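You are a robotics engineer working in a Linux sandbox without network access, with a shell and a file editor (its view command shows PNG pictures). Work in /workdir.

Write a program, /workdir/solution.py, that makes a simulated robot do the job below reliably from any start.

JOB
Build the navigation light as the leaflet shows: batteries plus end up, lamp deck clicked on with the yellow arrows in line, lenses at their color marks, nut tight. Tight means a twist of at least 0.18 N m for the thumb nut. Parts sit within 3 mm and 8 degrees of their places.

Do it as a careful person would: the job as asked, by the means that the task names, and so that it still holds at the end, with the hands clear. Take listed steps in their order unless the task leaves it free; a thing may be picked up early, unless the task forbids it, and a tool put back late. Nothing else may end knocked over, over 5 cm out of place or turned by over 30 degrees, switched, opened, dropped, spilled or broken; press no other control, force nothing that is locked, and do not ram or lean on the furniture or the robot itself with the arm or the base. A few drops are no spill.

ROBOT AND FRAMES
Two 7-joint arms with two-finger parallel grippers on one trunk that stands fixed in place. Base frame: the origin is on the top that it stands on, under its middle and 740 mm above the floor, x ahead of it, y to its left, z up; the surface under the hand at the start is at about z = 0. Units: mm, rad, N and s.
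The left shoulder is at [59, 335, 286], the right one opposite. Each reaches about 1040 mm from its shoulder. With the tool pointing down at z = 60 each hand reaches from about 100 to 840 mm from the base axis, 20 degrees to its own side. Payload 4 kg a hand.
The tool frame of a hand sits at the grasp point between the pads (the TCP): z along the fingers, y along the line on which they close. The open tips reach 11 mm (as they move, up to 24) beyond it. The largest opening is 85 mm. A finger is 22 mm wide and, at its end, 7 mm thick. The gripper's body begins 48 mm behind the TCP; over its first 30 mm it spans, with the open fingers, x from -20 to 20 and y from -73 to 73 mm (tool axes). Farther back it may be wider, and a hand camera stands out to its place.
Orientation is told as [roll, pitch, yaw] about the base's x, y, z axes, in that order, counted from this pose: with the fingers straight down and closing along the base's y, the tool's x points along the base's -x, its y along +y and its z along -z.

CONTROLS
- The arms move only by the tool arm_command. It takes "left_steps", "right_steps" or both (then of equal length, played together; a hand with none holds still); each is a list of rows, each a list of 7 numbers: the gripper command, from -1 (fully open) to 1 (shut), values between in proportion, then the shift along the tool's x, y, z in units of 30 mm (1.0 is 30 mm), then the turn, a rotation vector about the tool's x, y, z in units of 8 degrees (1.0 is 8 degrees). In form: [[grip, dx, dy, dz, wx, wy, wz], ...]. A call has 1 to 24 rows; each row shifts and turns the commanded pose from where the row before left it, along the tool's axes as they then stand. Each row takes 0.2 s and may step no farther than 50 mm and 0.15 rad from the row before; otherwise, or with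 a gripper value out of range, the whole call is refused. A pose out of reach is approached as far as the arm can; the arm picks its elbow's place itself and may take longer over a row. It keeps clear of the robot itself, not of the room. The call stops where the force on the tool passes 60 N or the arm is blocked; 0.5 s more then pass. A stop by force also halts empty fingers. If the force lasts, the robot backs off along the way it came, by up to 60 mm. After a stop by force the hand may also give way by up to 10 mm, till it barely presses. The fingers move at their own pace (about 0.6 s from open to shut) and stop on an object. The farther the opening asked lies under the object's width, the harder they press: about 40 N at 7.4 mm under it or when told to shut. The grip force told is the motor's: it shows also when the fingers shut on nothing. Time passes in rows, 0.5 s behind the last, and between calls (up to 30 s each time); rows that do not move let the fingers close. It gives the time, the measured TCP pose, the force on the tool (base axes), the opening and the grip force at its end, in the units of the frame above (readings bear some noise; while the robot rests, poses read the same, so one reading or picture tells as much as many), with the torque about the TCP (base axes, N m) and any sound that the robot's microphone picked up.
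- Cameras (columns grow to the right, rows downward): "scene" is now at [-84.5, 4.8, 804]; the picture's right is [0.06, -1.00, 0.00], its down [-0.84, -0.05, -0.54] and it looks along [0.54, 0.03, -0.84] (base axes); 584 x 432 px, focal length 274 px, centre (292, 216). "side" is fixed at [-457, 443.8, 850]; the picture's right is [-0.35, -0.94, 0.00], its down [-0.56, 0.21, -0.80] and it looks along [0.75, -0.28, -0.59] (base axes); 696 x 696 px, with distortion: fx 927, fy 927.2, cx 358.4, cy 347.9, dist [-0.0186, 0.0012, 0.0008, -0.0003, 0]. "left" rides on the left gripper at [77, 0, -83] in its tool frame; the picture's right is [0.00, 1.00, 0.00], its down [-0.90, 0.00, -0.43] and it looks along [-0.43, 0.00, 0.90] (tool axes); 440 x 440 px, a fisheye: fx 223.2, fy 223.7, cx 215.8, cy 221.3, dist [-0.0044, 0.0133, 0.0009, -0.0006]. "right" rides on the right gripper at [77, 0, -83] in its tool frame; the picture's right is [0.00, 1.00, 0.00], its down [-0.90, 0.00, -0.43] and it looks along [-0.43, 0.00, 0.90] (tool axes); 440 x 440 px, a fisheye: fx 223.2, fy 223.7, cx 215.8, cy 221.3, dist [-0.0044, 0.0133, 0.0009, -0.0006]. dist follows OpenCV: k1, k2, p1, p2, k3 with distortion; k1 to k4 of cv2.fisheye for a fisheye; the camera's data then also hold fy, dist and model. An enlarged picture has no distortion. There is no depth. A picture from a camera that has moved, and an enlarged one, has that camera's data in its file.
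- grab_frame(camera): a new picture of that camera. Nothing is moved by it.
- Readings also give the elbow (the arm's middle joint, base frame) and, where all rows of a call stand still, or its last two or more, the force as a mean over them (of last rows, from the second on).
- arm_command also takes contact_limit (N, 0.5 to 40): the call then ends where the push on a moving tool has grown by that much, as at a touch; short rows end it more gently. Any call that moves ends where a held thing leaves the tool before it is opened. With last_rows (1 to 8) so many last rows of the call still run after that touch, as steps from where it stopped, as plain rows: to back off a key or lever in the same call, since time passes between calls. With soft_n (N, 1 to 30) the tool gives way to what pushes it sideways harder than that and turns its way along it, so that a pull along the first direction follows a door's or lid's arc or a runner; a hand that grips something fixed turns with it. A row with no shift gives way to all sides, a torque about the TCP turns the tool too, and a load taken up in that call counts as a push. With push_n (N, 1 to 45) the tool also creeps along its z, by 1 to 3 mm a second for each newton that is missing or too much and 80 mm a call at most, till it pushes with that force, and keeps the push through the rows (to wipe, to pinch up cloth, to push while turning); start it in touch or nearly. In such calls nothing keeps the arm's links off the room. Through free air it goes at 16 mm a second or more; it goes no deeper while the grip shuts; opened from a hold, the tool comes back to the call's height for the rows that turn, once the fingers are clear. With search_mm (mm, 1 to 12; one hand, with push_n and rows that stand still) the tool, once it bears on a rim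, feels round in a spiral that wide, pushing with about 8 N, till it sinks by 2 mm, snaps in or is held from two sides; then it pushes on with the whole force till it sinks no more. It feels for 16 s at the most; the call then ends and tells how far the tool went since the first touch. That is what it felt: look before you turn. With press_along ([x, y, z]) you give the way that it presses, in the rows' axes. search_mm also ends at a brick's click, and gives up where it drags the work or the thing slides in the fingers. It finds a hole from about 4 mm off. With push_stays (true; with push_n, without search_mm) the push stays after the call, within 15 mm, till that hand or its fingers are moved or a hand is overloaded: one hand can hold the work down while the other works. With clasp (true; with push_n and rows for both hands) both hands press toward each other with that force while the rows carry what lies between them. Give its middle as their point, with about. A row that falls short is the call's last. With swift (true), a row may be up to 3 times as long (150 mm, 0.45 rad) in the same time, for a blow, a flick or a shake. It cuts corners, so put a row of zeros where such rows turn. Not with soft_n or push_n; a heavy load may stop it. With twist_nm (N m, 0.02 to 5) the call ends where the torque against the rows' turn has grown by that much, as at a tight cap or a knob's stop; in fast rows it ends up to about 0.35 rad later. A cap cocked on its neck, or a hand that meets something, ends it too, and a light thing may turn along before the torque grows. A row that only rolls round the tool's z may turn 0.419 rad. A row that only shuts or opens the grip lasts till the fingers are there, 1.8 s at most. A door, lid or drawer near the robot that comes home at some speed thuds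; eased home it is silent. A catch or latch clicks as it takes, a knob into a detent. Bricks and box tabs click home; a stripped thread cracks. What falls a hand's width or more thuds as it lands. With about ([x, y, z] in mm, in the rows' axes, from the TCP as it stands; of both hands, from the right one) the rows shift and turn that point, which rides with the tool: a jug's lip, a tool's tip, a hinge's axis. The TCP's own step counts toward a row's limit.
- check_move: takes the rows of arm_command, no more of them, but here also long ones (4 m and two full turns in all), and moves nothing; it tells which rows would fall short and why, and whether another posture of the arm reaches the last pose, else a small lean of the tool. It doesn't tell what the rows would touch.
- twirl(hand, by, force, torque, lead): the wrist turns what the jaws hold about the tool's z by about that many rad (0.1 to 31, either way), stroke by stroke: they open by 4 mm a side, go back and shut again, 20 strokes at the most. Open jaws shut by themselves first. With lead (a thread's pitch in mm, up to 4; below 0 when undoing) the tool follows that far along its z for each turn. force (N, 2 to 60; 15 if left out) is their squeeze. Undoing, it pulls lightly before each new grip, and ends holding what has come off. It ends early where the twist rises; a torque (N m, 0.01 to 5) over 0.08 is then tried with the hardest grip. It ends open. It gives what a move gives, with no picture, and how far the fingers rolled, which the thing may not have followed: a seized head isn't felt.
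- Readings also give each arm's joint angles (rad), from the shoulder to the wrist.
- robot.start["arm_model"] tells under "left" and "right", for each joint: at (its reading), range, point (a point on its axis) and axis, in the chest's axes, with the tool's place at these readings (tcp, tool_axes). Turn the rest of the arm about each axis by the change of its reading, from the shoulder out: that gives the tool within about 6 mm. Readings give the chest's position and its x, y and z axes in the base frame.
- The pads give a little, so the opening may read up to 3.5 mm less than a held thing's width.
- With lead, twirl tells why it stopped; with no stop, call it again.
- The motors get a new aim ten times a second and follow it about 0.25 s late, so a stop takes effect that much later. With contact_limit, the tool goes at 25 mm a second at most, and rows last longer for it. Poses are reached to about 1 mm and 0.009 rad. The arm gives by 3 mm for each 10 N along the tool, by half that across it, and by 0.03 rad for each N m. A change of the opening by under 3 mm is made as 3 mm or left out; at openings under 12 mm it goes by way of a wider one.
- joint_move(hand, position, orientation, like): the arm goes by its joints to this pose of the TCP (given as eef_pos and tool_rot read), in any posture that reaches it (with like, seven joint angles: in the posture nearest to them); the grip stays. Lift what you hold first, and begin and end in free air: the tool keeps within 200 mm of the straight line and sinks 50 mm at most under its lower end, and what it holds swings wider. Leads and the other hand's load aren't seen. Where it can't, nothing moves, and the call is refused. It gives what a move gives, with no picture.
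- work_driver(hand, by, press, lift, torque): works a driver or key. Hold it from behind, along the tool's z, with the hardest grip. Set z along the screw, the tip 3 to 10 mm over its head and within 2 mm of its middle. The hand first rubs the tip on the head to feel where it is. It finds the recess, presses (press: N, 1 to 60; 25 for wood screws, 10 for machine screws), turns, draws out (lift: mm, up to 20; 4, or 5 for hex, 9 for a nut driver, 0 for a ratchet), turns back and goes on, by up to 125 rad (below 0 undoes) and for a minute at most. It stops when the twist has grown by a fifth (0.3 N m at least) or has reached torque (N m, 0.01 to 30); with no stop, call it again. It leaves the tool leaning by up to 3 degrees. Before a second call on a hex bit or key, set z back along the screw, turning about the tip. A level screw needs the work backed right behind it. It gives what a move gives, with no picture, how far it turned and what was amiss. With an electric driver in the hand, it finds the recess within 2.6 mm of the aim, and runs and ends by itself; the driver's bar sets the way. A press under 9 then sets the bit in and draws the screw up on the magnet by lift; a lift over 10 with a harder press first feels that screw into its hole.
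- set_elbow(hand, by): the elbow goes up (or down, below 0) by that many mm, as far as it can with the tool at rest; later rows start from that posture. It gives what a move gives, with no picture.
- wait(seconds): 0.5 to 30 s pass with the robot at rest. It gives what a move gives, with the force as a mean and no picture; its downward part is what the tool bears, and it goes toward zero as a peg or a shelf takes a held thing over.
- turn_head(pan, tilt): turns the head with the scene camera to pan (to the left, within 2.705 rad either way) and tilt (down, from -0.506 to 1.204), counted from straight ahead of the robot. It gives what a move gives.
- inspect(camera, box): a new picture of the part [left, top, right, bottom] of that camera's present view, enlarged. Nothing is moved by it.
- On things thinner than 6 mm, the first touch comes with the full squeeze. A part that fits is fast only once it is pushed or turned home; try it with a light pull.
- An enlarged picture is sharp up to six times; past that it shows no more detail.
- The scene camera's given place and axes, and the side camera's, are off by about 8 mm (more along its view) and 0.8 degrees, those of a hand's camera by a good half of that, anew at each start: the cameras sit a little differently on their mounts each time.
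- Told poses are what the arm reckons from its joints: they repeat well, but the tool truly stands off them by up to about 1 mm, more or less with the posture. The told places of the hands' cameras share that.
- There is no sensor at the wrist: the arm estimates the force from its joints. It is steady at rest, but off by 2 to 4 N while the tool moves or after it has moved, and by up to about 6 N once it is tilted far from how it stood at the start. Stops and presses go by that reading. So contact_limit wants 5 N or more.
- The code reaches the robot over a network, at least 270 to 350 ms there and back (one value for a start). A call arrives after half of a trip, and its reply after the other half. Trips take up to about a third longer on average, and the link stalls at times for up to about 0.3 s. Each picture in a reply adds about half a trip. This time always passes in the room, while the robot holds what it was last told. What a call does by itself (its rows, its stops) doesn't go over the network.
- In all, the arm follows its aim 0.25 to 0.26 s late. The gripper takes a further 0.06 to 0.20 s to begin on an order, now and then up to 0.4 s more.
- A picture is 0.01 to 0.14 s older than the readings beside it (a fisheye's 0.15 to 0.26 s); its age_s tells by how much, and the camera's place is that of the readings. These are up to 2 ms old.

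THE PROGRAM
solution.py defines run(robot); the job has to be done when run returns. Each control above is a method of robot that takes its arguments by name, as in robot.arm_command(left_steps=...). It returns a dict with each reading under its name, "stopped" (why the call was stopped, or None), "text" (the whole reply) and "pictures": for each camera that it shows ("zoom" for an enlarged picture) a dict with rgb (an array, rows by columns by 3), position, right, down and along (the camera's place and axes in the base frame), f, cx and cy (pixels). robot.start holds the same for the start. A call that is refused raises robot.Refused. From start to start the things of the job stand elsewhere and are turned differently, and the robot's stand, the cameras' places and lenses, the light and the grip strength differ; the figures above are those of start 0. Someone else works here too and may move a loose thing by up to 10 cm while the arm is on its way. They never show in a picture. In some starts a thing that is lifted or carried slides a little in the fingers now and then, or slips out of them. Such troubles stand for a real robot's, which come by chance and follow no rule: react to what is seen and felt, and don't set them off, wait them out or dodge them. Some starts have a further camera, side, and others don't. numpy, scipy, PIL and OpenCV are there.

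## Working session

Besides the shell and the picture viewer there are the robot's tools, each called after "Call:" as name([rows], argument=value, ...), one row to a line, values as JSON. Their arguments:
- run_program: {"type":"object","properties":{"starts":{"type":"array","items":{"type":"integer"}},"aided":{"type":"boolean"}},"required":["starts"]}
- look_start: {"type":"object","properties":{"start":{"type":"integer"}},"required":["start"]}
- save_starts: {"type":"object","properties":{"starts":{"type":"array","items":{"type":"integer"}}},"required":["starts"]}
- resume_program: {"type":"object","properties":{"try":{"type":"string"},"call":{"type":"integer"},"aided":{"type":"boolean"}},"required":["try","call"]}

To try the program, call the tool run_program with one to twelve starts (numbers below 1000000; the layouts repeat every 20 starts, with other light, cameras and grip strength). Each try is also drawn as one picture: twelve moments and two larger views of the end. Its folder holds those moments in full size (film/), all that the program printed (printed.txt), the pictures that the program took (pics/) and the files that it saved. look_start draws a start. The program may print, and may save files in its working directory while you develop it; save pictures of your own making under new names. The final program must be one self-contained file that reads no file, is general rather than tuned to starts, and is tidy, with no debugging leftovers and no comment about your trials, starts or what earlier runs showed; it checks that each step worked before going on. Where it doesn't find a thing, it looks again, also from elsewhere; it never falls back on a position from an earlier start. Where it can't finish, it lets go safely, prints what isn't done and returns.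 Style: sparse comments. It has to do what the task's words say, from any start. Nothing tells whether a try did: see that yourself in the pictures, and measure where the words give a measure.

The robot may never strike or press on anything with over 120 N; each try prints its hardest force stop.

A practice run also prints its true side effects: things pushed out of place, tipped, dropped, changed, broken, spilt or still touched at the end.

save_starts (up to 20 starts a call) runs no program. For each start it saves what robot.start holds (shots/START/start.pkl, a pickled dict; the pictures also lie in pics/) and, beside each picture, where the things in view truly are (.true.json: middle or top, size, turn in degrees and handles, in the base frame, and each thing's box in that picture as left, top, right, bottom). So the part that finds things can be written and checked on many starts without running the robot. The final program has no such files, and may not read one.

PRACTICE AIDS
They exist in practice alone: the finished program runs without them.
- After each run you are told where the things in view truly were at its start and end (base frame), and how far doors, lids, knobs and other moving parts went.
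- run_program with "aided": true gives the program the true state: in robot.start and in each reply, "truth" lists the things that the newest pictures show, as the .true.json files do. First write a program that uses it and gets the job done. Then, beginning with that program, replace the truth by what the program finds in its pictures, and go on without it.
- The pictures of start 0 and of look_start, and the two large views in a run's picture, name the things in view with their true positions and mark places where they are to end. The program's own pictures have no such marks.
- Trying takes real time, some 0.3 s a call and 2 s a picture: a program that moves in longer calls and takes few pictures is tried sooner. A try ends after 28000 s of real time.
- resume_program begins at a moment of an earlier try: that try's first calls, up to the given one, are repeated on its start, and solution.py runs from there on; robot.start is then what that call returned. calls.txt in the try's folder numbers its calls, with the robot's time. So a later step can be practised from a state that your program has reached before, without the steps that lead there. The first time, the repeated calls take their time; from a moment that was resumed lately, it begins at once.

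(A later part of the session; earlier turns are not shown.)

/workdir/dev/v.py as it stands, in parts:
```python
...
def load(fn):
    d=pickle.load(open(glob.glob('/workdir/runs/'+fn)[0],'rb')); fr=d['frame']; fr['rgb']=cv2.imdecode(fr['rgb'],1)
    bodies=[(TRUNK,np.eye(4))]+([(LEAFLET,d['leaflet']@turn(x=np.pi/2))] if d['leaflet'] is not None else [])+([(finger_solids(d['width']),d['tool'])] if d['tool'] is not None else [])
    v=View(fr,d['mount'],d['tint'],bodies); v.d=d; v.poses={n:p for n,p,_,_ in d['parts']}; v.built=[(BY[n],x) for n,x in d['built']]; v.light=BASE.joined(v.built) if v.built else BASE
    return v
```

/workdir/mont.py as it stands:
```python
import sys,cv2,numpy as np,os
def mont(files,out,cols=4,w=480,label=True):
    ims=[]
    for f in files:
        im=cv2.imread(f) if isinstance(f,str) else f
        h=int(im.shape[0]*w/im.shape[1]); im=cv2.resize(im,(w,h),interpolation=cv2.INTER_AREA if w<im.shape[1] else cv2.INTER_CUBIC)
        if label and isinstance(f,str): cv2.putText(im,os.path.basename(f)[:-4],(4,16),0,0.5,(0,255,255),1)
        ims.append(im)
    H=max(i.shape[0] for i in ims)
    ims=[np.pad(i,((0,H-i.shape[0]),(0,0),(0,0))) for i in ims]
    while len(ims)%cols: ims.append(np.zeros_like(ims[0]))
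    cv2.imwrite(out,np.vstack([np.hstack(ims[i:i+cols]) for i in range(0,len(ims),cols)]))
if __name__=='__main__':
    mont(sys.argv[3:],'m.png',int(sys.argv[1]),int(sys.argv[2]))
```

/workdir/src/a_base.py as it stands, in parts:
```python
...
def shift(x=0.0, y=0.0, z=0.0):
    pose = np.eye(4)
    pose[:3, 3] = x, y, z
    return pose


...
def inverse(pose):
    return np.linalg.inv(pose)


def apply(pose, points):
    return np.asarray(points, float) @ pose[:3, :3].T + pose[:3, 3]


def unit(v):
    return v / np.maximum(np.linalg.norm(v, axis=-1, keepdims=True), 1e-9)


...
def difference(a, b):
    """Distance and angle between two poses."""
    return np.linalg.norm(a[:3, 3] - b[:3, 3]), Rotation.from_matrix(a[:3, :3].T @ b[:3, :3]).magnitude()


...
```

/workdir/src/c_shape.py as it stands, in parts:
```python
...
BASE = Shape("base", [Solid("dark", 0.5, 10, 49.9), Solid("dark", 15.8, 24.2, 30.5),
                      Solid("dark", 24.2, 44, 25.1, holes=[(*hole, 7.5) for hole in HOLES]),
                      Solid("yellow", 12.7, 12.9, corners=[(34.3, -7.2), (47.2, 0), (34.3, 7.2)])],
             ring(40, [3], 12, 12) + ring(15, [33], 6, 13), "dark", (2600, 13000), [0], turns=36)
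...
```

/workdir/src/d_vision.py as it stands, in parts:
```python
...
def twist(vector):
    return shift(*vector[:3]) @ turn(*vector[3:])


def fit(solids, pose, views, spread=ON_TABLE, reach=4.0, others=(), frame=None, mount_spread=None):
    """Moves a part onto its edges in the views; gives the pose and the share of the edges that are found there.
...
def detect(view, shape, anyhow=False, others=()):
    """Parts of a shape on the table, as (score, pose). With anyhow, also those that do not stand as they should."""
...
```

```bash
cd /workdir; cat src/d_vision.py
```

```text
# ---------------------------------------------------------------- seeing

ON_TABLE = np.array([30, 30, 0.02, 1e-4, 1e-4, 0.5])


def camera_pose(frame):
    pose = shift(*frame["position"])
    pose[:3, :3] = Rotation.from_matrix(np.array([frame["right"], frame["down"], frame["along"]]).T).as_matrix()
    return pose


def ramp(value, start, end):
    return np.clip((value - start) / (end - start), 0, 1)


def chroma(rgb):
    """Red and blue against green, and their blend that is the same in sun and shade."""
    logs = np.log(cv2.GaussianBlur(rgb.astype(np.float32), (0, 0), 0.9) + 3)
    red, blue = logs[..., 0] - logs[..., 1], logs[..., 2] - logs[..., 1]
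    return red, blue, 0.5 * red + 0.85 * blue


def table_tint(rgb):
    """The chroma of the green table top, which shows the camera's colour cast."""
    red, blue, blend = chroma(rgb)
    lit = (rgb[..., 1] > 45) & (rgb[..., 1] < 235)
    counts, bins = np.histogram(blend[lit], 60, (-0.3, 0.06))
    counts = np.convolve(counts, np.hanning(9), "same")
    peaks = np.flatnonzero((counts >= np.roll(counts, 1)) & (counts >= np.roll(counts, -1)) & (counts >= 0.3 * counts.max()))
    table = lit & (np.abs(blend - bins[peaks[0]]) < 0.025)
    return np.median(red[table]), np.median(blue[table])


class View:
    """A pinhole picture, with the share that each colour has in each pixel."""

    def __init__(self, frame, mount, tint, bodies=()):
        self.told, self.mount, self.bodies = camera_pose(frame), mount, list(bodies)
        self.f, self.middle = frame["f"], np.array([frame["cx"], frame["cy"]]) - 0.5
        self.rgb = frame["rgb"]  # dbg
        r, g, b = np.moveaxis(cv2.GaussianBlur(frame["rgb"].astype(np.float32), (0, 0), 0.8), 2, 0)
        self.size = np.array(g.shape[::-1])
        self.features = np.dstack([(r + 2 * g + b) / 4, 1.5 * (r - g), 1.5 * (b - g)])
        red, blue, _ = chroma(frame["rgb"])
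        red, blue = red - tint[0], blue - tint[1]
        blend, hue, depth = 0.5 * red + 0.85 * blue, np.arctan2(blue, red) / DEG, np.hypot(red, blue)

        def band(low, high, least):
            return ramp(hue, low - 3, low + 3) * ramp(hue, high + 3, high - 3) * ramp(depth, 0.75 * least, 1.25 * least)

        share = {"red": band(-18, 16, 0.4), "orange": band(-50, -20, 0.58), "yellow": band(-105, -55, 0.3),
                 "green": band(-172, -132, 0.3), "blue": band(122, 168, 0.22),
                 "wood": band(-56, -24, 0.25) * ramp(depth, 0.75, 0.55)}
        pale = 1 - np.clip(sum(share.values()), 0, 1)
        grey = pale * np.maximum(ramp(blend, 0.035, 0.07), ramp(g, 22, 14)) * ramp(depth, 0.4, 0.3)
        table = pale * (1 - grey) * ramp(blend, -0.14, -0.08) * ramp(depth, 0.35, 0.25)
        around = [cv2.blur(image, (91, 91)) for image in (table * g + 0.02 * np.median(g), table + 0.02)]
        light = g * around[1] / np.maximum(around[0], 1e-3)
        share.update(table=table, grey=grey, steel=grey, hand=grey, mirror=grey + table, dark=grey * ramp(light, 1.5, 1.1),
                     white=grey * ramp(light, 0.5, 0.85))
        share["led"] = np.minimum(grey + share["yellow"] + share["wood"] + pale * ramp(red, 0.06, 0.12) * ramp(light, 1.05, 1.25), 1)
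        share["blue"] = share["blue"] + grey * ramp(hue, 70, 105) * ramp(depth, 0.08, 0.14)
        share["cell"] = share["blue"] + share["yellow"]
        self.share = np.array([share[colour] for colour in COLOURS], np.float32)

    @property
    def pose(self):
        return self.told @ self.mount

    def project(self, points):
        local = apply(inverse(self.pose), points)
        return self.f * local[..., :2] / np.maximum(local[..., 2:], 1) + self.middle

    def rays(self, pixels):
        return unit(np.insert((pixels - self.middle) / self.f, 2, 1, axis=-1) @ self.pose[:3, :3].T)

    def ground(self, pixel, height):
        ray = self.rays(np.array(pixel, float))
        return self.pose[:3, 3] + ray * (height - self.pose[2, 3]) / min(ray[2], -0.05)

    def scale(self, point):
        """Pixels per mm at this point."""
        return self.f / max(apply(inverse(self.pose), point)[2], 1)

    def shows(self, pixels, margin=1):
        return np.all((pixels >= margin) & (pixels < self.size - 1 - margin), axis=-1)

    def colour(self, colours, pixels):
        u, v = np.moveaxis(np.clip(np.rint(pixels), 0, self.size - 1).astype(int), -1, 0)
        return self.share[colours, v, u]

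    def cover(self, shape, pose, others=()):
        """A grid of pixels over a part, with the colour that it gives each (0 beside it, -1 where it is hidden)."""
        hull = self.project(apply(pose, shape.hull))
        stride = max(np.sqrt(np.prod(np.ptp(hull, axis=0))) / 28, 1)
        low, high = np.maximum(hull.min(0) - 4 * stride, -stride), np.minimum(hull.max(0) + 4 * stride, self.size)
        pixels = np.dstack(np.meshgrid(*[np.arange(a, max(a + 1, b), stride) for a, b in zip(low, high)]))
        eye, rays = self.pose[:3, 3], self.rays(pixels.reshape(-1, 2))
        depth, colours = cast([(shape.shown(pose), pose)], eye, rays)
        limit = np.minimum(depth, np.linalg.norm(apply(pose, shape.centre) - eye))
        colours[cast(self.bodies + list(others), eye, rays)[0] < limit - 0.3] = -1
        return pixels, colours.reshape(pixels.shape[:2])

    def likeness(self, pixels, colours, moves=np.zeros(2)):
        """How well a cover, moved by so many pixels, matches the picture: its own colours, and the table's round it."""
        colours = np.where(self.shows(pixels), colours, -1)
        inside = colours > 0
        halo = (cv2.dilate(inside.astype(np.uint8), np.ones((7, 7), np.uint8)) > 0) & (colours == 0)
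        weights = np.bincount(colours[inside])[colours[inside]] ** -0.5
        own = self.colour(colours[inside], pixels[inside] + moves[..., None, :]) @ weights / max(weights.sum(), 4)
        return own, self.colour(0, pixels[halo] + moves[..., None, :]).sum(-1) / max(halo.sum(), 10)

    def marks(self, shape, pose, others=()):
        """How much of the painted marks is seen in their places, less how much is missed there."""
        eye, total = self.pose[:3, 3], 0.0
        for mark in (solid for solid in shape.shown(pose) if solid.mark):
            points = apply(pose, (mark.hull[::2] + mark.hull.mean(0)) / 2)
            pixels = self.project(points)
            depth = cast([(shape.solids, pose)] + self.bodies + list(others), eye, unit(points - eye))[0]
            seen = self.shows(pixels) & (depth > np.linalg.norm(points - eye, axis=1) - 1)
            total += (seen * (2 * self.colour(mark.colour, pixels) - 1)).mean()
        return total

    def edges(self, solids, pose, others, reach):
        """Model edge points, their normals in the picture, and how far and how clearly an edge is seen beside each."""
        eye = self.pose[:3, 3]
        rows = np.vstack([solid.edges(apply(inverse(pose), eye)) for solid in solids])
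        points = apply(pose, rows[:, :3])
        pixels = self.project(points)
        along = self.project(points + 0.1 * rows[:, 3:] @ pose[:3, :3].T) - pixels
        normals = unit(along)[:, ::-1] * (1, -1)
        scale = self.scale(points.mean(0))
        probes = self.rays(pixels + np.array([0, -2.0, 2.0])[:, None, None] * normals).reshape(-1, 3)
        own, own_colour = cast([(solids, pose)], eye, probes)
        rest, rest_colour = cast(self.bodies + list(others), eye, probes)
        distance = np.linalg.norm(points - eye, axis=1)
        seen = self.shows(pixels, 3) & (own.reshape(3, -1)[0] > distance - 0.5) & (rest.reshape(3, -1).min(0) > distance - 1)
        _, before, after = np.where(own < rest, own_colour, rest_colour).reshape(3, -1)[:, seen, None]
        points, pixels, normals = points[seen], pixels[seen], normals[seen]
        length = np.minimum(np.linalg.norm(along[seen], axis=1) / (0.07 * scale), 1)
        if len(points) == 0:
            return points, normals, length, length, length
        reach = np.clip(reach * scale, 1.5, 45)
        steps = np.arange(-int(2 * reach) - 2, int(2 * reach) + 3) / 2
        path = pixels[:, None] + steps[:, None] * normals[:, None]
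        profile = sum(cv2.remap(self.features, (path + side * normals[:, None, ::-1] * (1, -1)).astype(np.float32), None,
                                cv2.INTER_LINEAR, borderMode=cv2.BORDER_REPLICATE) for side in (-1.5, 0, 1.5)) / 3
        slope = np.linalg.norm(profile[:, 2:] - profile[:, :-2], axis=2)
        path, steps, aside = path[:, 2:-2], steps[2:-2], 2.2 * normals[:, None]
        change = (self.colour(before, path - aside) - self.colour(before, path + aside)
                  + self.colour(after, path + aside) - self.colour(after, path - aside))
        greys = [COLOURS.index(colour) for colour in ("dark", "steel", "mirror", "hand")]
        plain = (before == after) | (np.isin(before, greys) & np.isin(after, greys))
        inner = 0.5 * np.maximum(self.colour(before, path - aside) * self.colour(after, path + aside), 0.2)
        peak = (slope[:, 1:-1] >= slope[:, :-2]) & (slope[:, 1:-1] >= slope[:, 2:])
        strength = peak * np.where(plain, inner, 0.1 + 0.9 * ramp(change, 0.1, 0.9)) * slope[:, 1:-1] / (slope[:, 1:-1] + 5)
        row, best = np.arange(len(points)), np.argmax(strength * np.exp(-0.5 * (steps / reach) ** 2), axis=1)
        low, mid, high = (slope[row, best + k] for k in range(3))
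        offset = steps[best] + 0.25 * np.clip((low - high) / np.minimum(low - 2 * mid + high, -1e-3), -1, 1)
        return points, normals, offset, strength[row, best] * length, np.where(plain[:, 0], 0.4, 0.8) * length


def twist(vector):
    return shift(*vector[:3]) @ turn(*vector[3:])


def fit(solids, pose, views, spread=ON_TABLE, reach=4.0, others=(), frame=None, mount_spread=None):
    """Moves a part onto its edges in the views; gives the pose and the share of the edges that are found there.

    It may shift and turn along the axes of frame, by about spread. With mount_spread the views' camera is set right too.
    """
    frame = shift(*pose[:3, 3]) if frame is None else frame
    start, mount, moves = inverse(frame) @ pose, views[0].mount, np.zeros(12)
    prior = np.diag(np.r_[spread, np.full(6, 1e-6) if mount_spread is None else mount_spread] ** -2.0)
    quality = 0.0
    for reach in [r for r in (12, 8, 5.5, 4, 2.7, 1.8, 1.2, 0.8, 0.6) if r <= reach]:
        rows, misses, weights, found, wanted = [], [], [], 0.0, 1e-6
        for view in views:
            points, normals, offsets, strengths, ideal = view.edges(solids, pose, others, reach)
            seen = apply(inverse(view.pose), points)
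            pull = np.c_[normals, -(normals * seen[:, :2]).sum(1) / seen[:, 2]]
            on_part = pull @ view.pose[:3, :3].T @ frame[:3, :3]
            arms = apply(inverse(frame), points) - moves[:3]
            rows.append(np.c_[on_part, np.cross(arms, on_part), -pull, -np.cross(seen, pull)])
            misses.append(offsets * seen[:, 2] / view.f)
            blur = 0.25 + 0.6 * seen[:, 2] / view.f
            weights.append(strengths / blur ** 2 / 4)
            found += (strengths * (np.abs(misses[-1]) < 1.3 * blur)).sum()
            wanted += ideal.sum()
        rows, misses, weights = np.vstack(rows), np.concatenate(misses), np.concatenate(weights)
        step, quality = np.zeros(12), found / wanted
        for _ in range(4):
            trust = weights / (1 + ((misses - rows @ step) / (0.3 * reach)) ** 2)
            step = np.linalg.solve(rows.T @ (trust[:, None] * rows) + prior, rows.T @ (trust * misses) - prior @ moves)
        moves += step
        pose = frame @ twist(moves[:6]) @ start
        if mount_spread is not None:
            for view in views:
                view.mount = mount @ twist(moves[6:])
    return pose, quality


def patches(view, shape):
    """Pixels at which a part of this shape may have its middle."""
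    if shape.key == "dark":
        mask = cv2.medianBlur((view.share[0] < 0.5).astype(np.uint8), 5)
        _, labels, stats, _ = cv2.connectedComponentsWithStats(1 - mask)
        mask[stats[labels, 4] < 2000] = 1
        room = cv2.GaussianBlur(cv2.distanceTransform(mask, cv2.DIST_L2, 5), (0, 0), 2)
        grey = cv2.dilate(cv2.blur(view.share[COLOURS.index("grey")], (25, 25)), np.ones((25, 25))) > 0.3
        middles = np.argwhere((room >= cv2.dilate(room, np.ones((15, 15)))) & (room > 8) & grey)[:, ::-1]
        areas = np.pi * room[middles[:, 1], middles[:, 0]] ** 2
    else:
        mask = (view.share[COLOURS.index(shape.key)] > 0.5).astype(np.uint8)
        mask = cv2.medianBlur(cv2.morphologyEx(mask, cv2.MORPH_CLOSE, np.ones((5, 5))), 3)
        _, _, stats, middles = cv2.connectedComponentsWithStats(mask)
        middles, areas = middles[1:], stats[1:, 4]
    kept = []
    for middle, area in zip(middles[areas > 15], areas[areas > 15]):
        place, eye = view.ground(middle, 15), view.pose[:3, 3]
        if shape.area[0] < area / view.scale(place) ** 2 < shape.area[1] and np.hypot(*place[:2]) < 1100:
            if cast(view.bodies, eye, view.rays(middle)[None])[0] > np.linalg.norm(place - eye):
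                kept.append(middle)
    return kept[:12]


def rate(view, shape, pose, quality, others=()):
    """A score up to 1 for a fitted part, from its colours, the table round it and its edges."""
    inside, halo = view.likeness(*view.cover(shape, pose, others))
    return shape.ease * inside * (0.3 + 0.7 * halo) * np.interp(quality, (0, 0.6, 1), (0.2, 0.92, 1.1))


def detect(view, shape, anyhow=False, others=()):
    """Parts of a shape on the table, as (score, pose). With anyhow, also those that do not stand as they should."""
    found = []
    rests = shape.rests if anyhow or shape is DECK else shape.rests[:1]
    keys = [COLOURS.index(colour) for colour in ("blue", "yellow")] if shape is BATTERY else range(1, len(COLOURS))
    steps = 6 if shape.pieces else 2
    nearby = np.mgrid[-steps:steps + 1, -steps:steps + 1].reshape(2, -1).T * min(0.12 * shape.size, 5)
    for middle in patches(view, shape):
        guesses = []
        for rest in rests:
            height = apply(rest, shape.centre)[2]
            for yaw in circle(shape.turns if abs(rest[2, 2]) > 0.9 else 24):
                pose = shift(*view.ground(middle, height)[:2]) @ turn(z=yaw) @ rest
                pixels, colours = view.cover(shape, pose, others)
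                weights = np.isin(colours, keys).astype(np.uint8)
                if weights.any():
                    if shape.key == "dark":
                        weights = cv2.distanceTransform(np.pad(weights, 1), cv2.DIST_L2, 5)[1:-1, 1:-1] ** 4
                    moves = middle - np.tensordot(weights / weights.sum(), pixels) + nearby * view.scale(pose[:3, 3])
                    inside, halo = view.likeness(pixels, colours, moves)
                    scores = inside * (0.3 + 0.7 * halo)
                    move = view.ground(middle + moves[np.argmax(scores)], height) - view.ground(middle, height)
                    guesses.append((scores.max(), shift(*move) @ pose))
        best = (0, None)
        for likeness, pose in sorted(guesses, key=lambda guess: -guess[0])[:4]:
            if likeness > 0.3 and best[0] < 0.85:
                pose, quality = fit(shape.shown(pose), pose, [view], reach=5.5, others=others, frame=shift(*apply(pose, shape.centre)))
                if view.shows(view.project(apply(pose, shape.hull))).mean() > 0.75:
                    usual = 1 if tilt(pose) < 0.3 or shape is DECK else 0.9
                    best = max(best, (usual * rate(view, shape, pose, quality, others), pose), key=lambda guess: guess[0])
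        if best[0] > 0.3:
            found.append(best)
    return found


def find_leaflet(view):
    """The leaflet's pose, from its three darkest drawings, its blank paper and the table before it; or None."""
    def face(places):
        return np.array([(-0.453 * up, across, 0.892 * up) for across, up in places])

    drawings = [face([(y + dy, up + du) for dy, du in polar(r, circle(6))])
                for y, up, r in ((101, 47, 23), (-101, 35, 15), (-152, 225, 20))]
    paper = face([(y, up) for y in (-195, -150, -50, 0, 45, 160, 195) for up in (12, 45, 78)] + [(130, 285), (195, 285)])
    table = np.array([(12, y, 0) for y in np.linspace(-200, 200, 9)] + [(-12, -225, 0), (-12, 225, 0)])
    grey = view.share[COLOURS.index("grey")]
    light = view.features[..., 0] / np.maximum(cv2.blur(view.features[..., 0], (25, 25)), 1)

    def score(pose):
        def at(image, points):
            u, v = np.clip(np.rint(view.project(apply(pose, points))), 0, view.size - 1).astype(int).T
            return image[v, u]
        dark = np.prod([ramp(at(light, points), 0.95, 0.6).mean() + 0.1 for points in drawings]) ** (1 / 3)
        return dark * (at(grey, paper) * ramp(at(light, paper), 0.8, 1)).mean() * at(view.share[0], table).mean()

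    _, _, stats, middles = cv2.connectedComponentsWithStats(((light < 0.7) & (grey > 0.5)).astype(np.uint8))
    discs = [view.ground(middle, 42) for middle, area in zip(middles, stats[:, 4]) if 40 < area < 1500]
    poses = [shift(*disc[:2]) @ turn(z=yaw) @ shift(21, -101) for disc in discs if np.hypot(*disc[:2]) < 1100 for yaw in circle(72)]
    pose = max(poses, key=score, default=np.eye(4))
    for step in (8, 4, 2):
        pose = max((pose @ shift(x, y) @ turn(z=yaw / 300) for x in (0, -step, step) for y in (0, -step, step)
                    for yaw in (0, -step, step)), key=score)
    return pose if score(pose) > 0.4 else None
```

```bash
cd /workdir; tail -5 runs/033_start55/calls.txt | cut -c1-250; ls -la runs/033_start55 runs/033_start55/pics | tail -30; wc runs/033_start55/printed.txt; df -h /workdir | tail -1; du -sh runs
```

```text
28 52.4 s inspect
29 58.1 s joint_move
30 58.4 s inspect
31 64.2 s joint_move
32 65.4 s inspect
-rw-r--r-- 1 agent agent    193 Jan  1  1970 015_zoom.json
-rw-r--r-- 1 agent agent 298141 Jan  1  1970 015_zoom.png
-rw-r--r-- 1 agent agent    193 Jan  1  1970 016_zoom.json
-rw-r--r-- 1 agent agent 270597 Jan  1  1970 016_zoom.png
-rw-r--r-- 1 agent agent    194 Jan  1  1970 017_zoom.json
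-rw-r--r-- 1 agent agent 276159 Jan  1  1970 017_zoom.png
-rw-r--r-- 1 agent agent    192 Jan  1  1970 018_zoom.json
-rw-r--r-- 1 agent agent 311786 Jan  1  1970 018_zoom.png
-rw-r--r-- 1 agent agent    193 Jan  1  1970 020_zoom.json
-rw-r--r-- 1 agent agent 288978 Jan  1  1970 020_zoom.png
-rw-r--r-- 1 agent agent    193 Jan  1  1970 021_zoom.json
-rw-r--r-- 1 agent agent 268155 Jan  1  1970 021_zoom.png
-rw-r--r-- 1 agent agent    194 Jan  1  1970 022_zoom.json
-rw-r--r-- 1 agent agent 296708 Jan  1  1970 022_zoom.png
-rw-r--r-- 1 agent agent    193 Jan  1  1970 023_zoom.json
-rw-r--r-- 1 agent agent 337517 Jan  1  1970 023_zoom.png
-rw-r--r-- 1 agent agent    193 Jan  1  1970 024_zoom.json
-rw-r--r-- 1 agent agent 300232 Jan  1  1970 024_zoom.png
-rw-r--r-- 1 agent agent    193 Jan  1  1970 025_zoom.json
-rw-r--r-- 1 agent agent 270234 Jan  1  1970 025_zoom.png
-rw-r--r-- 1 agent agent    195 Jan  1  1970 028_zoom.json
-rw-r--r-- 1 agent agent 251568 Jan  1  1970 028_zoom.png
-rw-r--r-- 1 agent agent    193 Jan  1  1970 029_zoom.json
-rw-r--r-- 1 agent agent 236034 Jan  1  1970 029_zoom.png
-rw-r--r-- 1 agent agent    193 Jan  1  1970 031_zoom.json
-rw-r--r-- 1 agent agent 238048 Jan  1  1970 031_zoom.png
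-rw-r--r-- 1 agent agent    197 Jan  1  1970 034_zoom.json
-rw-r--r-- 1 agent agent 234303 Jan  1  1970 034_zoom.png
-rw-r--r-- 1 agent agent    198 Jan  1  1970 037_zoom.json
-rw-r--r-- 1 agent agent 229011 Jan  1  1970 037_zoom.png
0 0 0 runs/033_start55/printed.txt
/dev/vda        252G  3.5G   78G   5% /
1.9G	runs
```

```bash
cd /workdir; ls runs/033_start46/o*cal* | head -5; python mont.py 5 380 $(ls runs/033_start46/o*cal* | head -5) $(ls runs/033_start57/o*cal* | head -5)
```

```text
runs/033_start46/o026_left_cal.jpg
runs/033_start46/o028_left_cal.jpg
runs/033_start46/o030_left_cal.jpg
runs/033_start46/o032_left_cal.jpg
runs/033_start46/o034_left_cal.jpg
```

View /workdir/m.png

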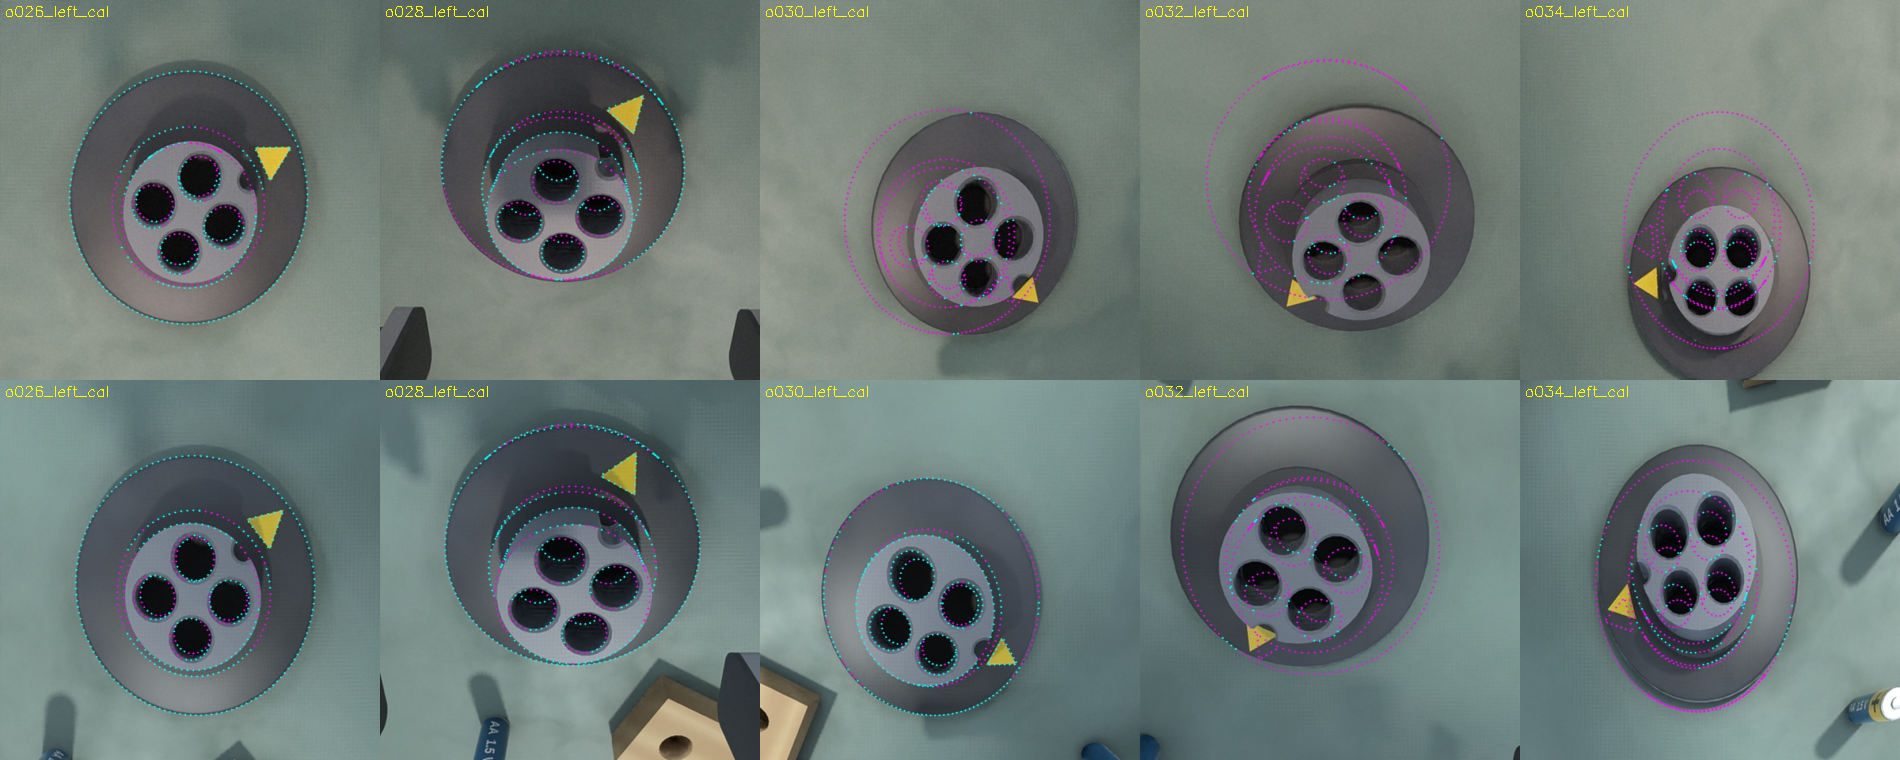

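```bash
cd /workdir; cat dev/v.py; cat runs/033_start55/pics/037_zoom.json; echo; cat runs/033_start55/pics/034_zoom.json; echo; python mont.py 4 380 runs/033_start55/pics/0{29,31,34,37}_zoom.png; cp m.png m2.png; python mont.py 5 380 $(ls runs/033_start46/o*cal* | head -5) $(ls runs/033_start57/o*cal* | head -5)
```

```text
import sys,json,glob,time; sys.path.insert(0,'/workdir'); import mont
for f in ('a_base','b_arm','c_shape','d_vision'): exec(compile(open(f'/workdir/src/{f}.py').read(),f'/workdir/src/{f}.py','exec'))
np.set_printoptions(precision=2,suppress=True,linewidth=170)
def frame(fn):
    c=json.load(open(fn[:-3]+'json')); c['rgb']=cv2.imread(fn)[...,::-1].copy(); return c
def M(m): return shift(*m[:3])@turn(*-np.array(m[3:])/1000)
ML=M([-2.79,-2.8,-2.89,-1.49,6.0,-1.3]); MR=M([2.78,-4.68,-3.86,11.82,-2.03,1.88])
def draw(view,items,s=2,others=()):
    im=cv2.resize(view.rgb[...,::-1].copy(),None,fx=s,fy=s,interpolation=cv2.INTER_CUBIC)
    for solids,pose,txt in items:
        P,nr,off,st,idl=view.edges(solids,pose,others,.8)
        uv=view.project(P)
        for u,o,w in zip(uv,off,st/np.maximum(idl,1e-3)):
            cv2.circle(im,tuple(np.round(((u+.5)*s-.5)*8).astype(int)),10,(255,255,0) if w>.4 and abs(o)<1.5 else (255,0,255),-1,cv2.LINE_AA,3)
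        if txt and len(uv): cv2.putText(im,txt,tuple((uv.min(0)*s).astype(int)),0,.6,(0,255,255),2)
    return im
import pickle
BY={s.name:s for s in SHAPES}
def load(fn):
    d=pickle.load(open(glob.glob('/workdir/runs/'+fn)[0],'rb')); fr=d['frame']; fr['rgb']=cv2.imdecode(fr['rgb'],1)
    bodies=[(TRUNK,np.eye(4))]+([(LEAFLET,d['leaflet']@turn(x=np.pi/2))] if d['leaflet'] is not None else [])+([(finger_solids(d['width']),d['tool'])] if d['tool'] is not None else [])
    v=View(fr,d['mount'],d['tint'],bodies); v.d=d; v.poses={n:p for n,p,_,_ in d['parts']}; v.built=[(BY[n],x) for n,x in d['built']]; v.light=BASE.joined(v.built) if v.built else BASE
    return v
{"position": [313.4, 27.6, 215.3], "right": [0.4997, -0.8662, 0.0029], "down": [-0.7831, -0.4502, 0.4292], "along": [-0.3704, -0.2167, -0.9033], "f": 598.6, "cx": 224.1, "cy": 330.9, "age_s": 0.199}
{"position": [268.3, -7.0, 165.7], "right": [-0.8652, -0.5014, 0.0021], "down": [-0.4519, 0.7817, 0.4298], "along": [-0.2172, 0.3709, -0.9029], "f": 344.4, "cx": 220.6, "cy": 420.5, "age_s": 0.178}
```

View /workdir/m2.png

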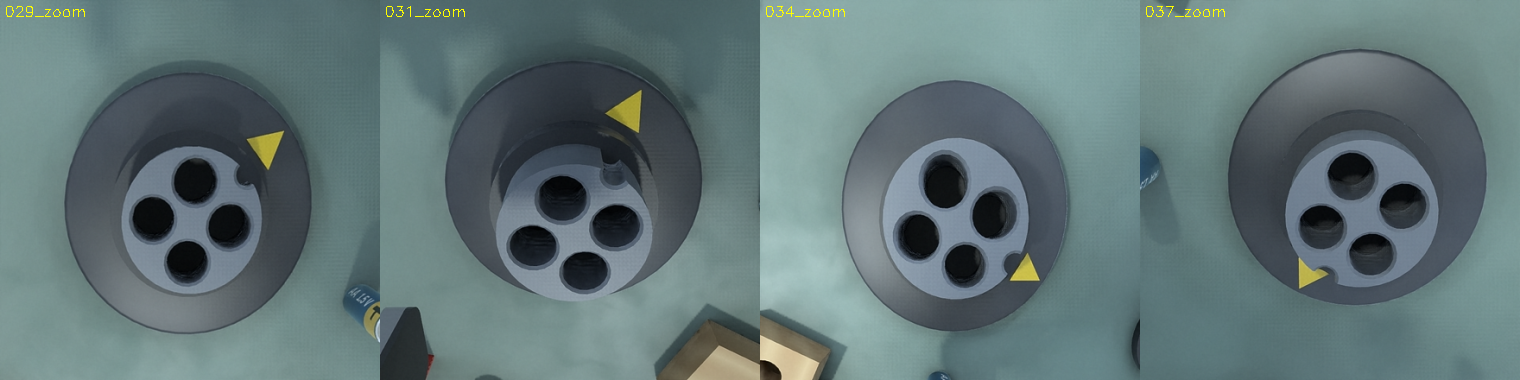

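```bash
cd /workdir/dev; cat > t3.py <<'X'
from v import *
import re,os
from scipy.optimize import least_squares
MOUNT_SPREAD = np.array([5, 5, 5, 0.012, 0.012, 0.012])
def rough_mount(views, points):
    def misses(guess):
        mount, point = twist(guess[2:] * MOUNT_SPREAD), np.r_[guess[:2], points[0][2]]
        aims = [unit(apply(inverse(view.told @ mount), point)) - unit(apply(inverse(view.pose), seen))
                for view, seen in zip(views, points)]
        return np.r_[150 * np.concatenate(aims), guess[2:]]
    guess = least_squares(misses, np.r_[points[0][:2], np.zeros(6)]).x
    return twist(guess[2:] * MOUNT_SPREAD), guess[:2]
for d in sorted(glob.glob('/workdir/runs/03[23]_*')):
    L=open(d+'/log.txt').read().split('\n'); call=0; done=set()
    for l in L:
        m=re.match(r'  #(\d+)',l)
        if m: call=int(m[1])
        if l.startswith('calibrated'):
            h=l.split()[1]
            if h in done: continue
            done.add(h)
            fs=sorted(f for f in glob.glob(f'{d}/v*_{h}.pkl') if int(os.path.basename(f)[1:4])<=call+1)[-5:]
            vs=[load(f.split('runs/')[1]) for f in fs]
            t=time.time()
            found=[max(detect(v,BASE),key=lambda g:g[0],default=(0,None)) for v in vs]
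            ok=[(v,p) for v,(s,p) in zip(vs,found) if s>.3]
            mount,xy=rough_mount([v for v,p in ok],[apply(p,(0,0,15)) for v,p in ok])
            for v in vs: v.mount=mount
            p0=ok[0][1]; pose=shift(*xy-p0[:2,3])@p0
            pose2,q=fit(BASE.solids,pose,vs,reach=8,mount_spread=MOUNT_SPREAD)
            fits=[fit(BASE.solids,pose2,[v],reach=1.8) for v in vs]
            print(d[-2:],h[0],np.round([s for s,_ in found],2),'q%.2f'%q,'(was',l.split()[2]+')','move %.1f'%difference(pose,pose2)[0],np.round([difference(p,pose2)[0] for p,_ in fits],2),np.round([q for _,q in fits],2),vs[0].mount[:3,3].round(1),(Rotation.from_matrix(vs[0].mount[:3,:3]).as_rotvec()*1000).round(0),'%.1fs'%(time.time()-t))
X
python t3.py
```

```text
20 l [0.98 0.88 0.95 0.97 0.9 ] q0.77 (was q0.77) move 0.1 [0.06 0.08 0.07 0.13 0.28] [0.8  0.79 0.76 0.8  0.71] [-0.2  3.2  2.7] [-2.  3. -3.] 1.0s
20 r [0.92 0.55 0.58 0.64 0.72] q0.75 (was q0.75) move 0.3 [0.06 0.14 0.13 0.08 0.08] [0.77 0.73 0.79 0.77 0.7 ] [-5.4 -2.3 -6.8] [ 4. -4.  2.] 1.4s
23 l [0.92 0.6  0.95 0.79 0.9 ] q0.74 (was q0.74) move 0.1 [0.07 0.64 0.12 0.11 0.15] [0.81 0.73 0.75 0.79 0.72] [ 2.4 -2.8 -4.6] [ 1.  2. -5.] 1.3s
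23 r [0.84 0.89 0.93 0.94 0.89] q0.73 (was q0.74) move 0.2 [0.05 0.05 0.15 0.12 0.23] [0.68 0.76 0.75 0.81 0.68] [-1.9  1.3  1.9] [ 6. -4.  6.] 1.3s
25 l [0.66 0.53 0.58 0.56 0.59] q0.84 (was q0.84) move 0.8 [0.07 0.29 0.07 0.11 0.07] [0.86 0.84 0.84 0.88 0.83] [-1.5 -1.2 -9.1] [-1. -8.  8.] 1.6s
25 r [0.88 0.68 0.73 0.82 0.79] q0.79 (was q0.79) move 0.2 [0.12 0.13 0.24 0.12 0.15] [0.79 0.8  0.79 0.81 0.77] [-1.3 -0.1  3.2] [-1.  3.  2.] 1.5s
30 l [0.93 0.74 0.73 0.79 0.92] q0.76 (was q0.76) move 0.5 [0.05 0.09 0.04 0.09 0.19] [0.79 0.77 0.75 0.79 0.71] [ 2.8 -1.3 -3.7] [ 1. -5.  1.] 1.4s
30 r [0.92 0.86 0.92 0.91 0.94] q0.72 (was q0.72) move 0.2 [0.06 0.28 0.19 0.12 0.07] [0.74 0.69 0.74 0.77 0.7 ] [-0.6  0.6 -1.3] [-4.  6. -5.] 1.0s
32 l [0.63 0.55 0.58 0.64 0.76] q0.76 (was q0.76) move 1.7 [0.03 0.14 0.15 0.08 0.11] [0.78 0.78 0.73 0.78 0.72] [ 4.5  0.2 -7. ] [-0. -3. -1.] 1.6s
32 r [0.62 0.74 0.72 0.6  0.78] q0.72 (was q0.71) move 0.1 [0.07 0.26 0.03 0.54 0.18] [0.71 0.74 0.78 0.68 0.72] [ 0.8 -2.1  2.6] [ 6.  7. -6.] 1.5s
34 l [0.97 0.7  0.72 0.89 0.8 ] q0.78 (was q0.78) move 0.2 [0.11 0.04 0.15 0.11 0.19] [0.81 0.75 0.79 0.82 0.73] [-1.7 -4.1  1. ] [-1. -6.  2.] 1.3s
34 r [0.93 0.69 0.8  0.84 0.91] q0.77 (was q0.77) move 0.5 [0.07 0.13 0.25 0.17 0.15] [0.83 0.71 0.79 0.82 0.73] [ 1.8 -1.1 -2.7] [-9.  2.  0.] 1.3s
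44 l [0.99 0.87 0.97 1.02 0.92] q0.80 (was q0.80) move 0.1 [0.06 0.34 0.11 0.02 0.06] [0.84 0.77 0.8  0.87 0.77] [ 1.3 -0.8  0.7] [-2.  1. -5.] 1.0s
44 r [0.67 0.51 0.59 0.57 0.66] q0.81 (was q0.81) move 1.2 [0.14 0.41 0.29 0.21 0.15] [0.82 0.79 0.84 0.86 0.79] [  0.9  -2.9 -10.2] [-3.  9.  2.] 1.5s
46 l [0.95 0.84 0.91 0.98 0.96] q0.84 (was q0.38) move 0.4 [0.08 0.28 0.07 0.15 0.05] [0.87 0.81 0.89 0.86 0.82] [-3.9 -5.5 -5.1] [ 6. -1. -5.] 1.0s
47 l [0.92 0.63 0.77 0.85 0.88] q0.80 (was q0.80) move 0.0 [0.07 0.17 0.07 0.05 0.04] [0.8  0.79 0.82 0.82 0.78] [-2.8 -5.8  0.5] [ 5. -1. 13.] 1.2s
47 r [0.82 0.47 0.59 0.68 0.64] q0.77 (was q0.77) move 0.1 [0.09 0.08 0.14 0.2  0.44] [0.81 0.73 0.75 0.82 0.78] [ 1.8 -0.1  4.9] [ 0. -1.  6.] 1.6s
48 l [1.   0.8  0.89 1.   1.  ] q0.87 (was q0.87) move 0.3 [0.01 0.04 0.06 0.05 0.08] [0.87 0.83 0.87 0.95 0.85] [ 0.4 -0.3 -2.3] [1. 0. 2.] 1.1s
48 r [0.81 0.85 0.76 0.9  0.94] q0.83 (was q0.83) move 0.1 [0.17 0.5  0.29 0.09 0.04] [0.82 0.85 0.81 0.91 0.83] [ 1.2  3.  -0.9] [  1. -14.   8.] 1.3s
49 l [0.49 0.39 0.39 0.47 0.46] q0.81 (was q0.81) move 0.9 [0.07 0.22 0.17 0.17 0.08] [0.84 0.77 0.85 0.87 0.79] [-6.9 -2.2  9.7] [-6. -4. -1.] 1.6s
49 r [0.53 0.4  0.37 0.48 0.48] q0.83 (was q0.83) move 1.1 [0.11 0.08 0.1  0.08 0.12] [0.85 0.81 0.85 0.88 0.78] [-4.1 -1.5 13.9] [12. -5. -1.] 1.6s
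51 l [0.52 0.43 0.53 0.47 0.53] q0.81 (was q0.81) move 1.3 [0.06 0.3  0.04 0.06 0.1 ] [0.85 0.77 0.81 0.87 0.79] [2.3 1.3 9.1] [-4. -5. -1.] 1.6s
51 r [0.76 0.57 0.57 0.66 0.67] q0.78 (was q0.79) move 1.6 [0.04 0.07 0.1  0.15 0.07] [0.81 0.7  0.81 0.84 0.75] [ 1.4 -2.9 -7.5] [ 4. -2. -4.] 1.5s
53 l [0.67 0.52 0.61 0.54 0.68] q0.79 (was q0.79) move 0.4 [0.08 0.34 0.2  0.06 0.07] [0.81 0.79 0.79 0.82 0.75] [-0.2 -2.4 -7.2] [-2.  2. -2.] 1.5s
53 r [0.99 0.91 0.93 0.99 0.95] q0.82 (was q0.82) move 0.3 [0.12 0.43 0.19 0.04 0.21] [0.84 0.83 0.83 0.87 0.77] [-1.5  3.6 -0.4] [ 1. -4.  1.] 1.0s
56 l [0.92 0.87 0.79 0.92 0.92] q0.83 (was q0.83) move 0.2 [0.09 0.38 0.08 0.08 0.1 ] [0.85 0.84 0.8  0.92 0.83] [ 2.3  4.6 -0.7] [ 8. -2. -1.] 1.3s
56 r [0.72 0.6  0.66 0.65 0.68] q0.85 (was q0.85) move 0.8 [0.05 0.18 0.06 0.15 0.03] [0.85 0.83 0.85 0.9  0.82] [ 2.4  1.4 -5.6] [-1. -4. -4.] 1.4s
57 l [0.85 0.6  0.61 0.7  0.75] q0.86 (was q0.52) move 0.4 [0.05 0.1  0.1  0.01 0.13] [0.87 0.86 0.86 0.9  0.84] [3.7 5.9 8. ] [9. 9. 1.] 1.4s
58 l [0.95 0.93 0.96 0.97 0.9 ] q0.71 (was q0.71) move 0.1 [0.06 0.3  0.13 0.07 0.09] [0.74 0.67 0.74 0.77 0.67] [-4.1 -2.4 -1.1] [2. 3. 4.] 0.9s
58 r [0.72 0.55 0.55 0.65 0.62] q0.78 (was q0.78) move 0.3 [0.04 0.01 0.06 0.15 0.14] [0.8  0.74 0.79 0.82 0.76] [-1.5 -1.3  5.6] [-1. -4.  1.] 1.5s
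59 l [0.62 0.48 0.55 0.58 0.62] q0.80 (was q0.81) move 0.9 [0.05 0.08 0.03 0.04 0.07] [0.82 0.76 0.79 0.87 0.78] [-0.9  1.6 -8.8] [-3. -0.  4.] 1.5s
59 r [0.58 0.42 0.53 0.59 0.58] q0.77 (was q0.77) move 0.4 [0.08 0.11 0.19 0.06 0.15] [0.8  0.72 0.79 0.85 0.74] [ 2.  -7.1  4.2] [-1.  2.  7.] 1.5s
```

```bash
cd /workdir; python dev/sum.py 033_start58 | cut -c1-260 | head -90
```

```text
== 033_start58 END 2057.4 2002 Not built in: red lens, lid, thumb nut. Why: the red lens is nowhere to be seen.

  #110 pick battery right False cost 1.01 tool (207.1 365.3 55.2|y100.0 t18.0) goal (370.0 15.0 0.0|y0.0 t0.0)
  #165 pick lamp deck right False cost 4.44 tool (66.1 -151.5 39.7|y110.9 t29.7) goal (385.0 -17.8 10.4|y90.0 t20.0)
  #192 stopped in row 5 (right hand): the held thing left the tool; the commanded pose is now the measured one 
  #192 SETBACK the lamp deck slipped out of the hand
  #192 search lamp deck [390.99 -21.56  63.1 ]
  #253 stopped (right hand): the held thing left the tool; the commanded pose is now the measured one stopped (right hand): the held thin
  #253 SETBACK the white lens slipped out of the hand
  #253 search white lens [271.59 200.48  90.2 ]
  #283 stopped in row 4 (left hand): the held thing left the tool; the commanded pose is now the measured one 
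  #283 SETBACK the green lens slipped out of the hand
  #283 search green lens [421.04 401.28  20.2 ]
  #284 pick green lens right False cost 4.40 tool (379.6 368.8 21.5|y-139.4 t45.0) goal (380.7 -3.6 0.0|y120.0 t0.0)
  #289 pick green lens right False cost 3.36 tool (383.9 366.8 26.0|y-137.5 t45.0) goal (359.3 33.6 0.0|y-60.0 t0.0)
  #343 search base [259.13 -52.84  68.25]
  #368 search base [257.53 -53.33  68.25]
  #373 SETBACK the red lens is not in its seat
  #373 search red lens [257.53 -53.32  68.25]
  #459 SETBACK the red lens is nowhere to be seen
  #459 search red lens [257.53 -53.32  68.25]
  #525 SETBACK the red lens is nowhere to be seen
  #525 search red lens [257.53 -53.32  68.25]
  #591 SETBACK the red lens is nowhere to be seen
  #591 search red lens [257.53 -53.32  68.25]
  #657 SETBACK the red lens is nowhere to be seen
  #657 search red lens [257.53 -53.32  68.25]
  #723 SETBACK the red lens is nowhere to be seen
  #723 search red lens [257.53 -53.32  68.25]
  #789 SETBACK the red lens is nowhere to be seen
  #789 search red lens [257.53 -53.32  68.25]
  #855 SETBACK the red lens is nowhere to be seen
  #855 search red lens [257.53 -53.32  68.25]
  #921 SETBACK the red lens is nowhere to be seen
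  #921 search red lens [257.53 -53.32  68.25]
  #987 SETBACK the red lens is nowhere to be seen
  #987 GAVE UP the red lens is nowhere to be seen
  seal ['q1.00 z25.0 t3.1', 'snap@-0.1'] 
  nut  
  conf .88 .72 .69 .81 .73 .42 .72 .61 .13 .00 .09 
  low ['#343 base 0.42', '#368 base 0.39']
```

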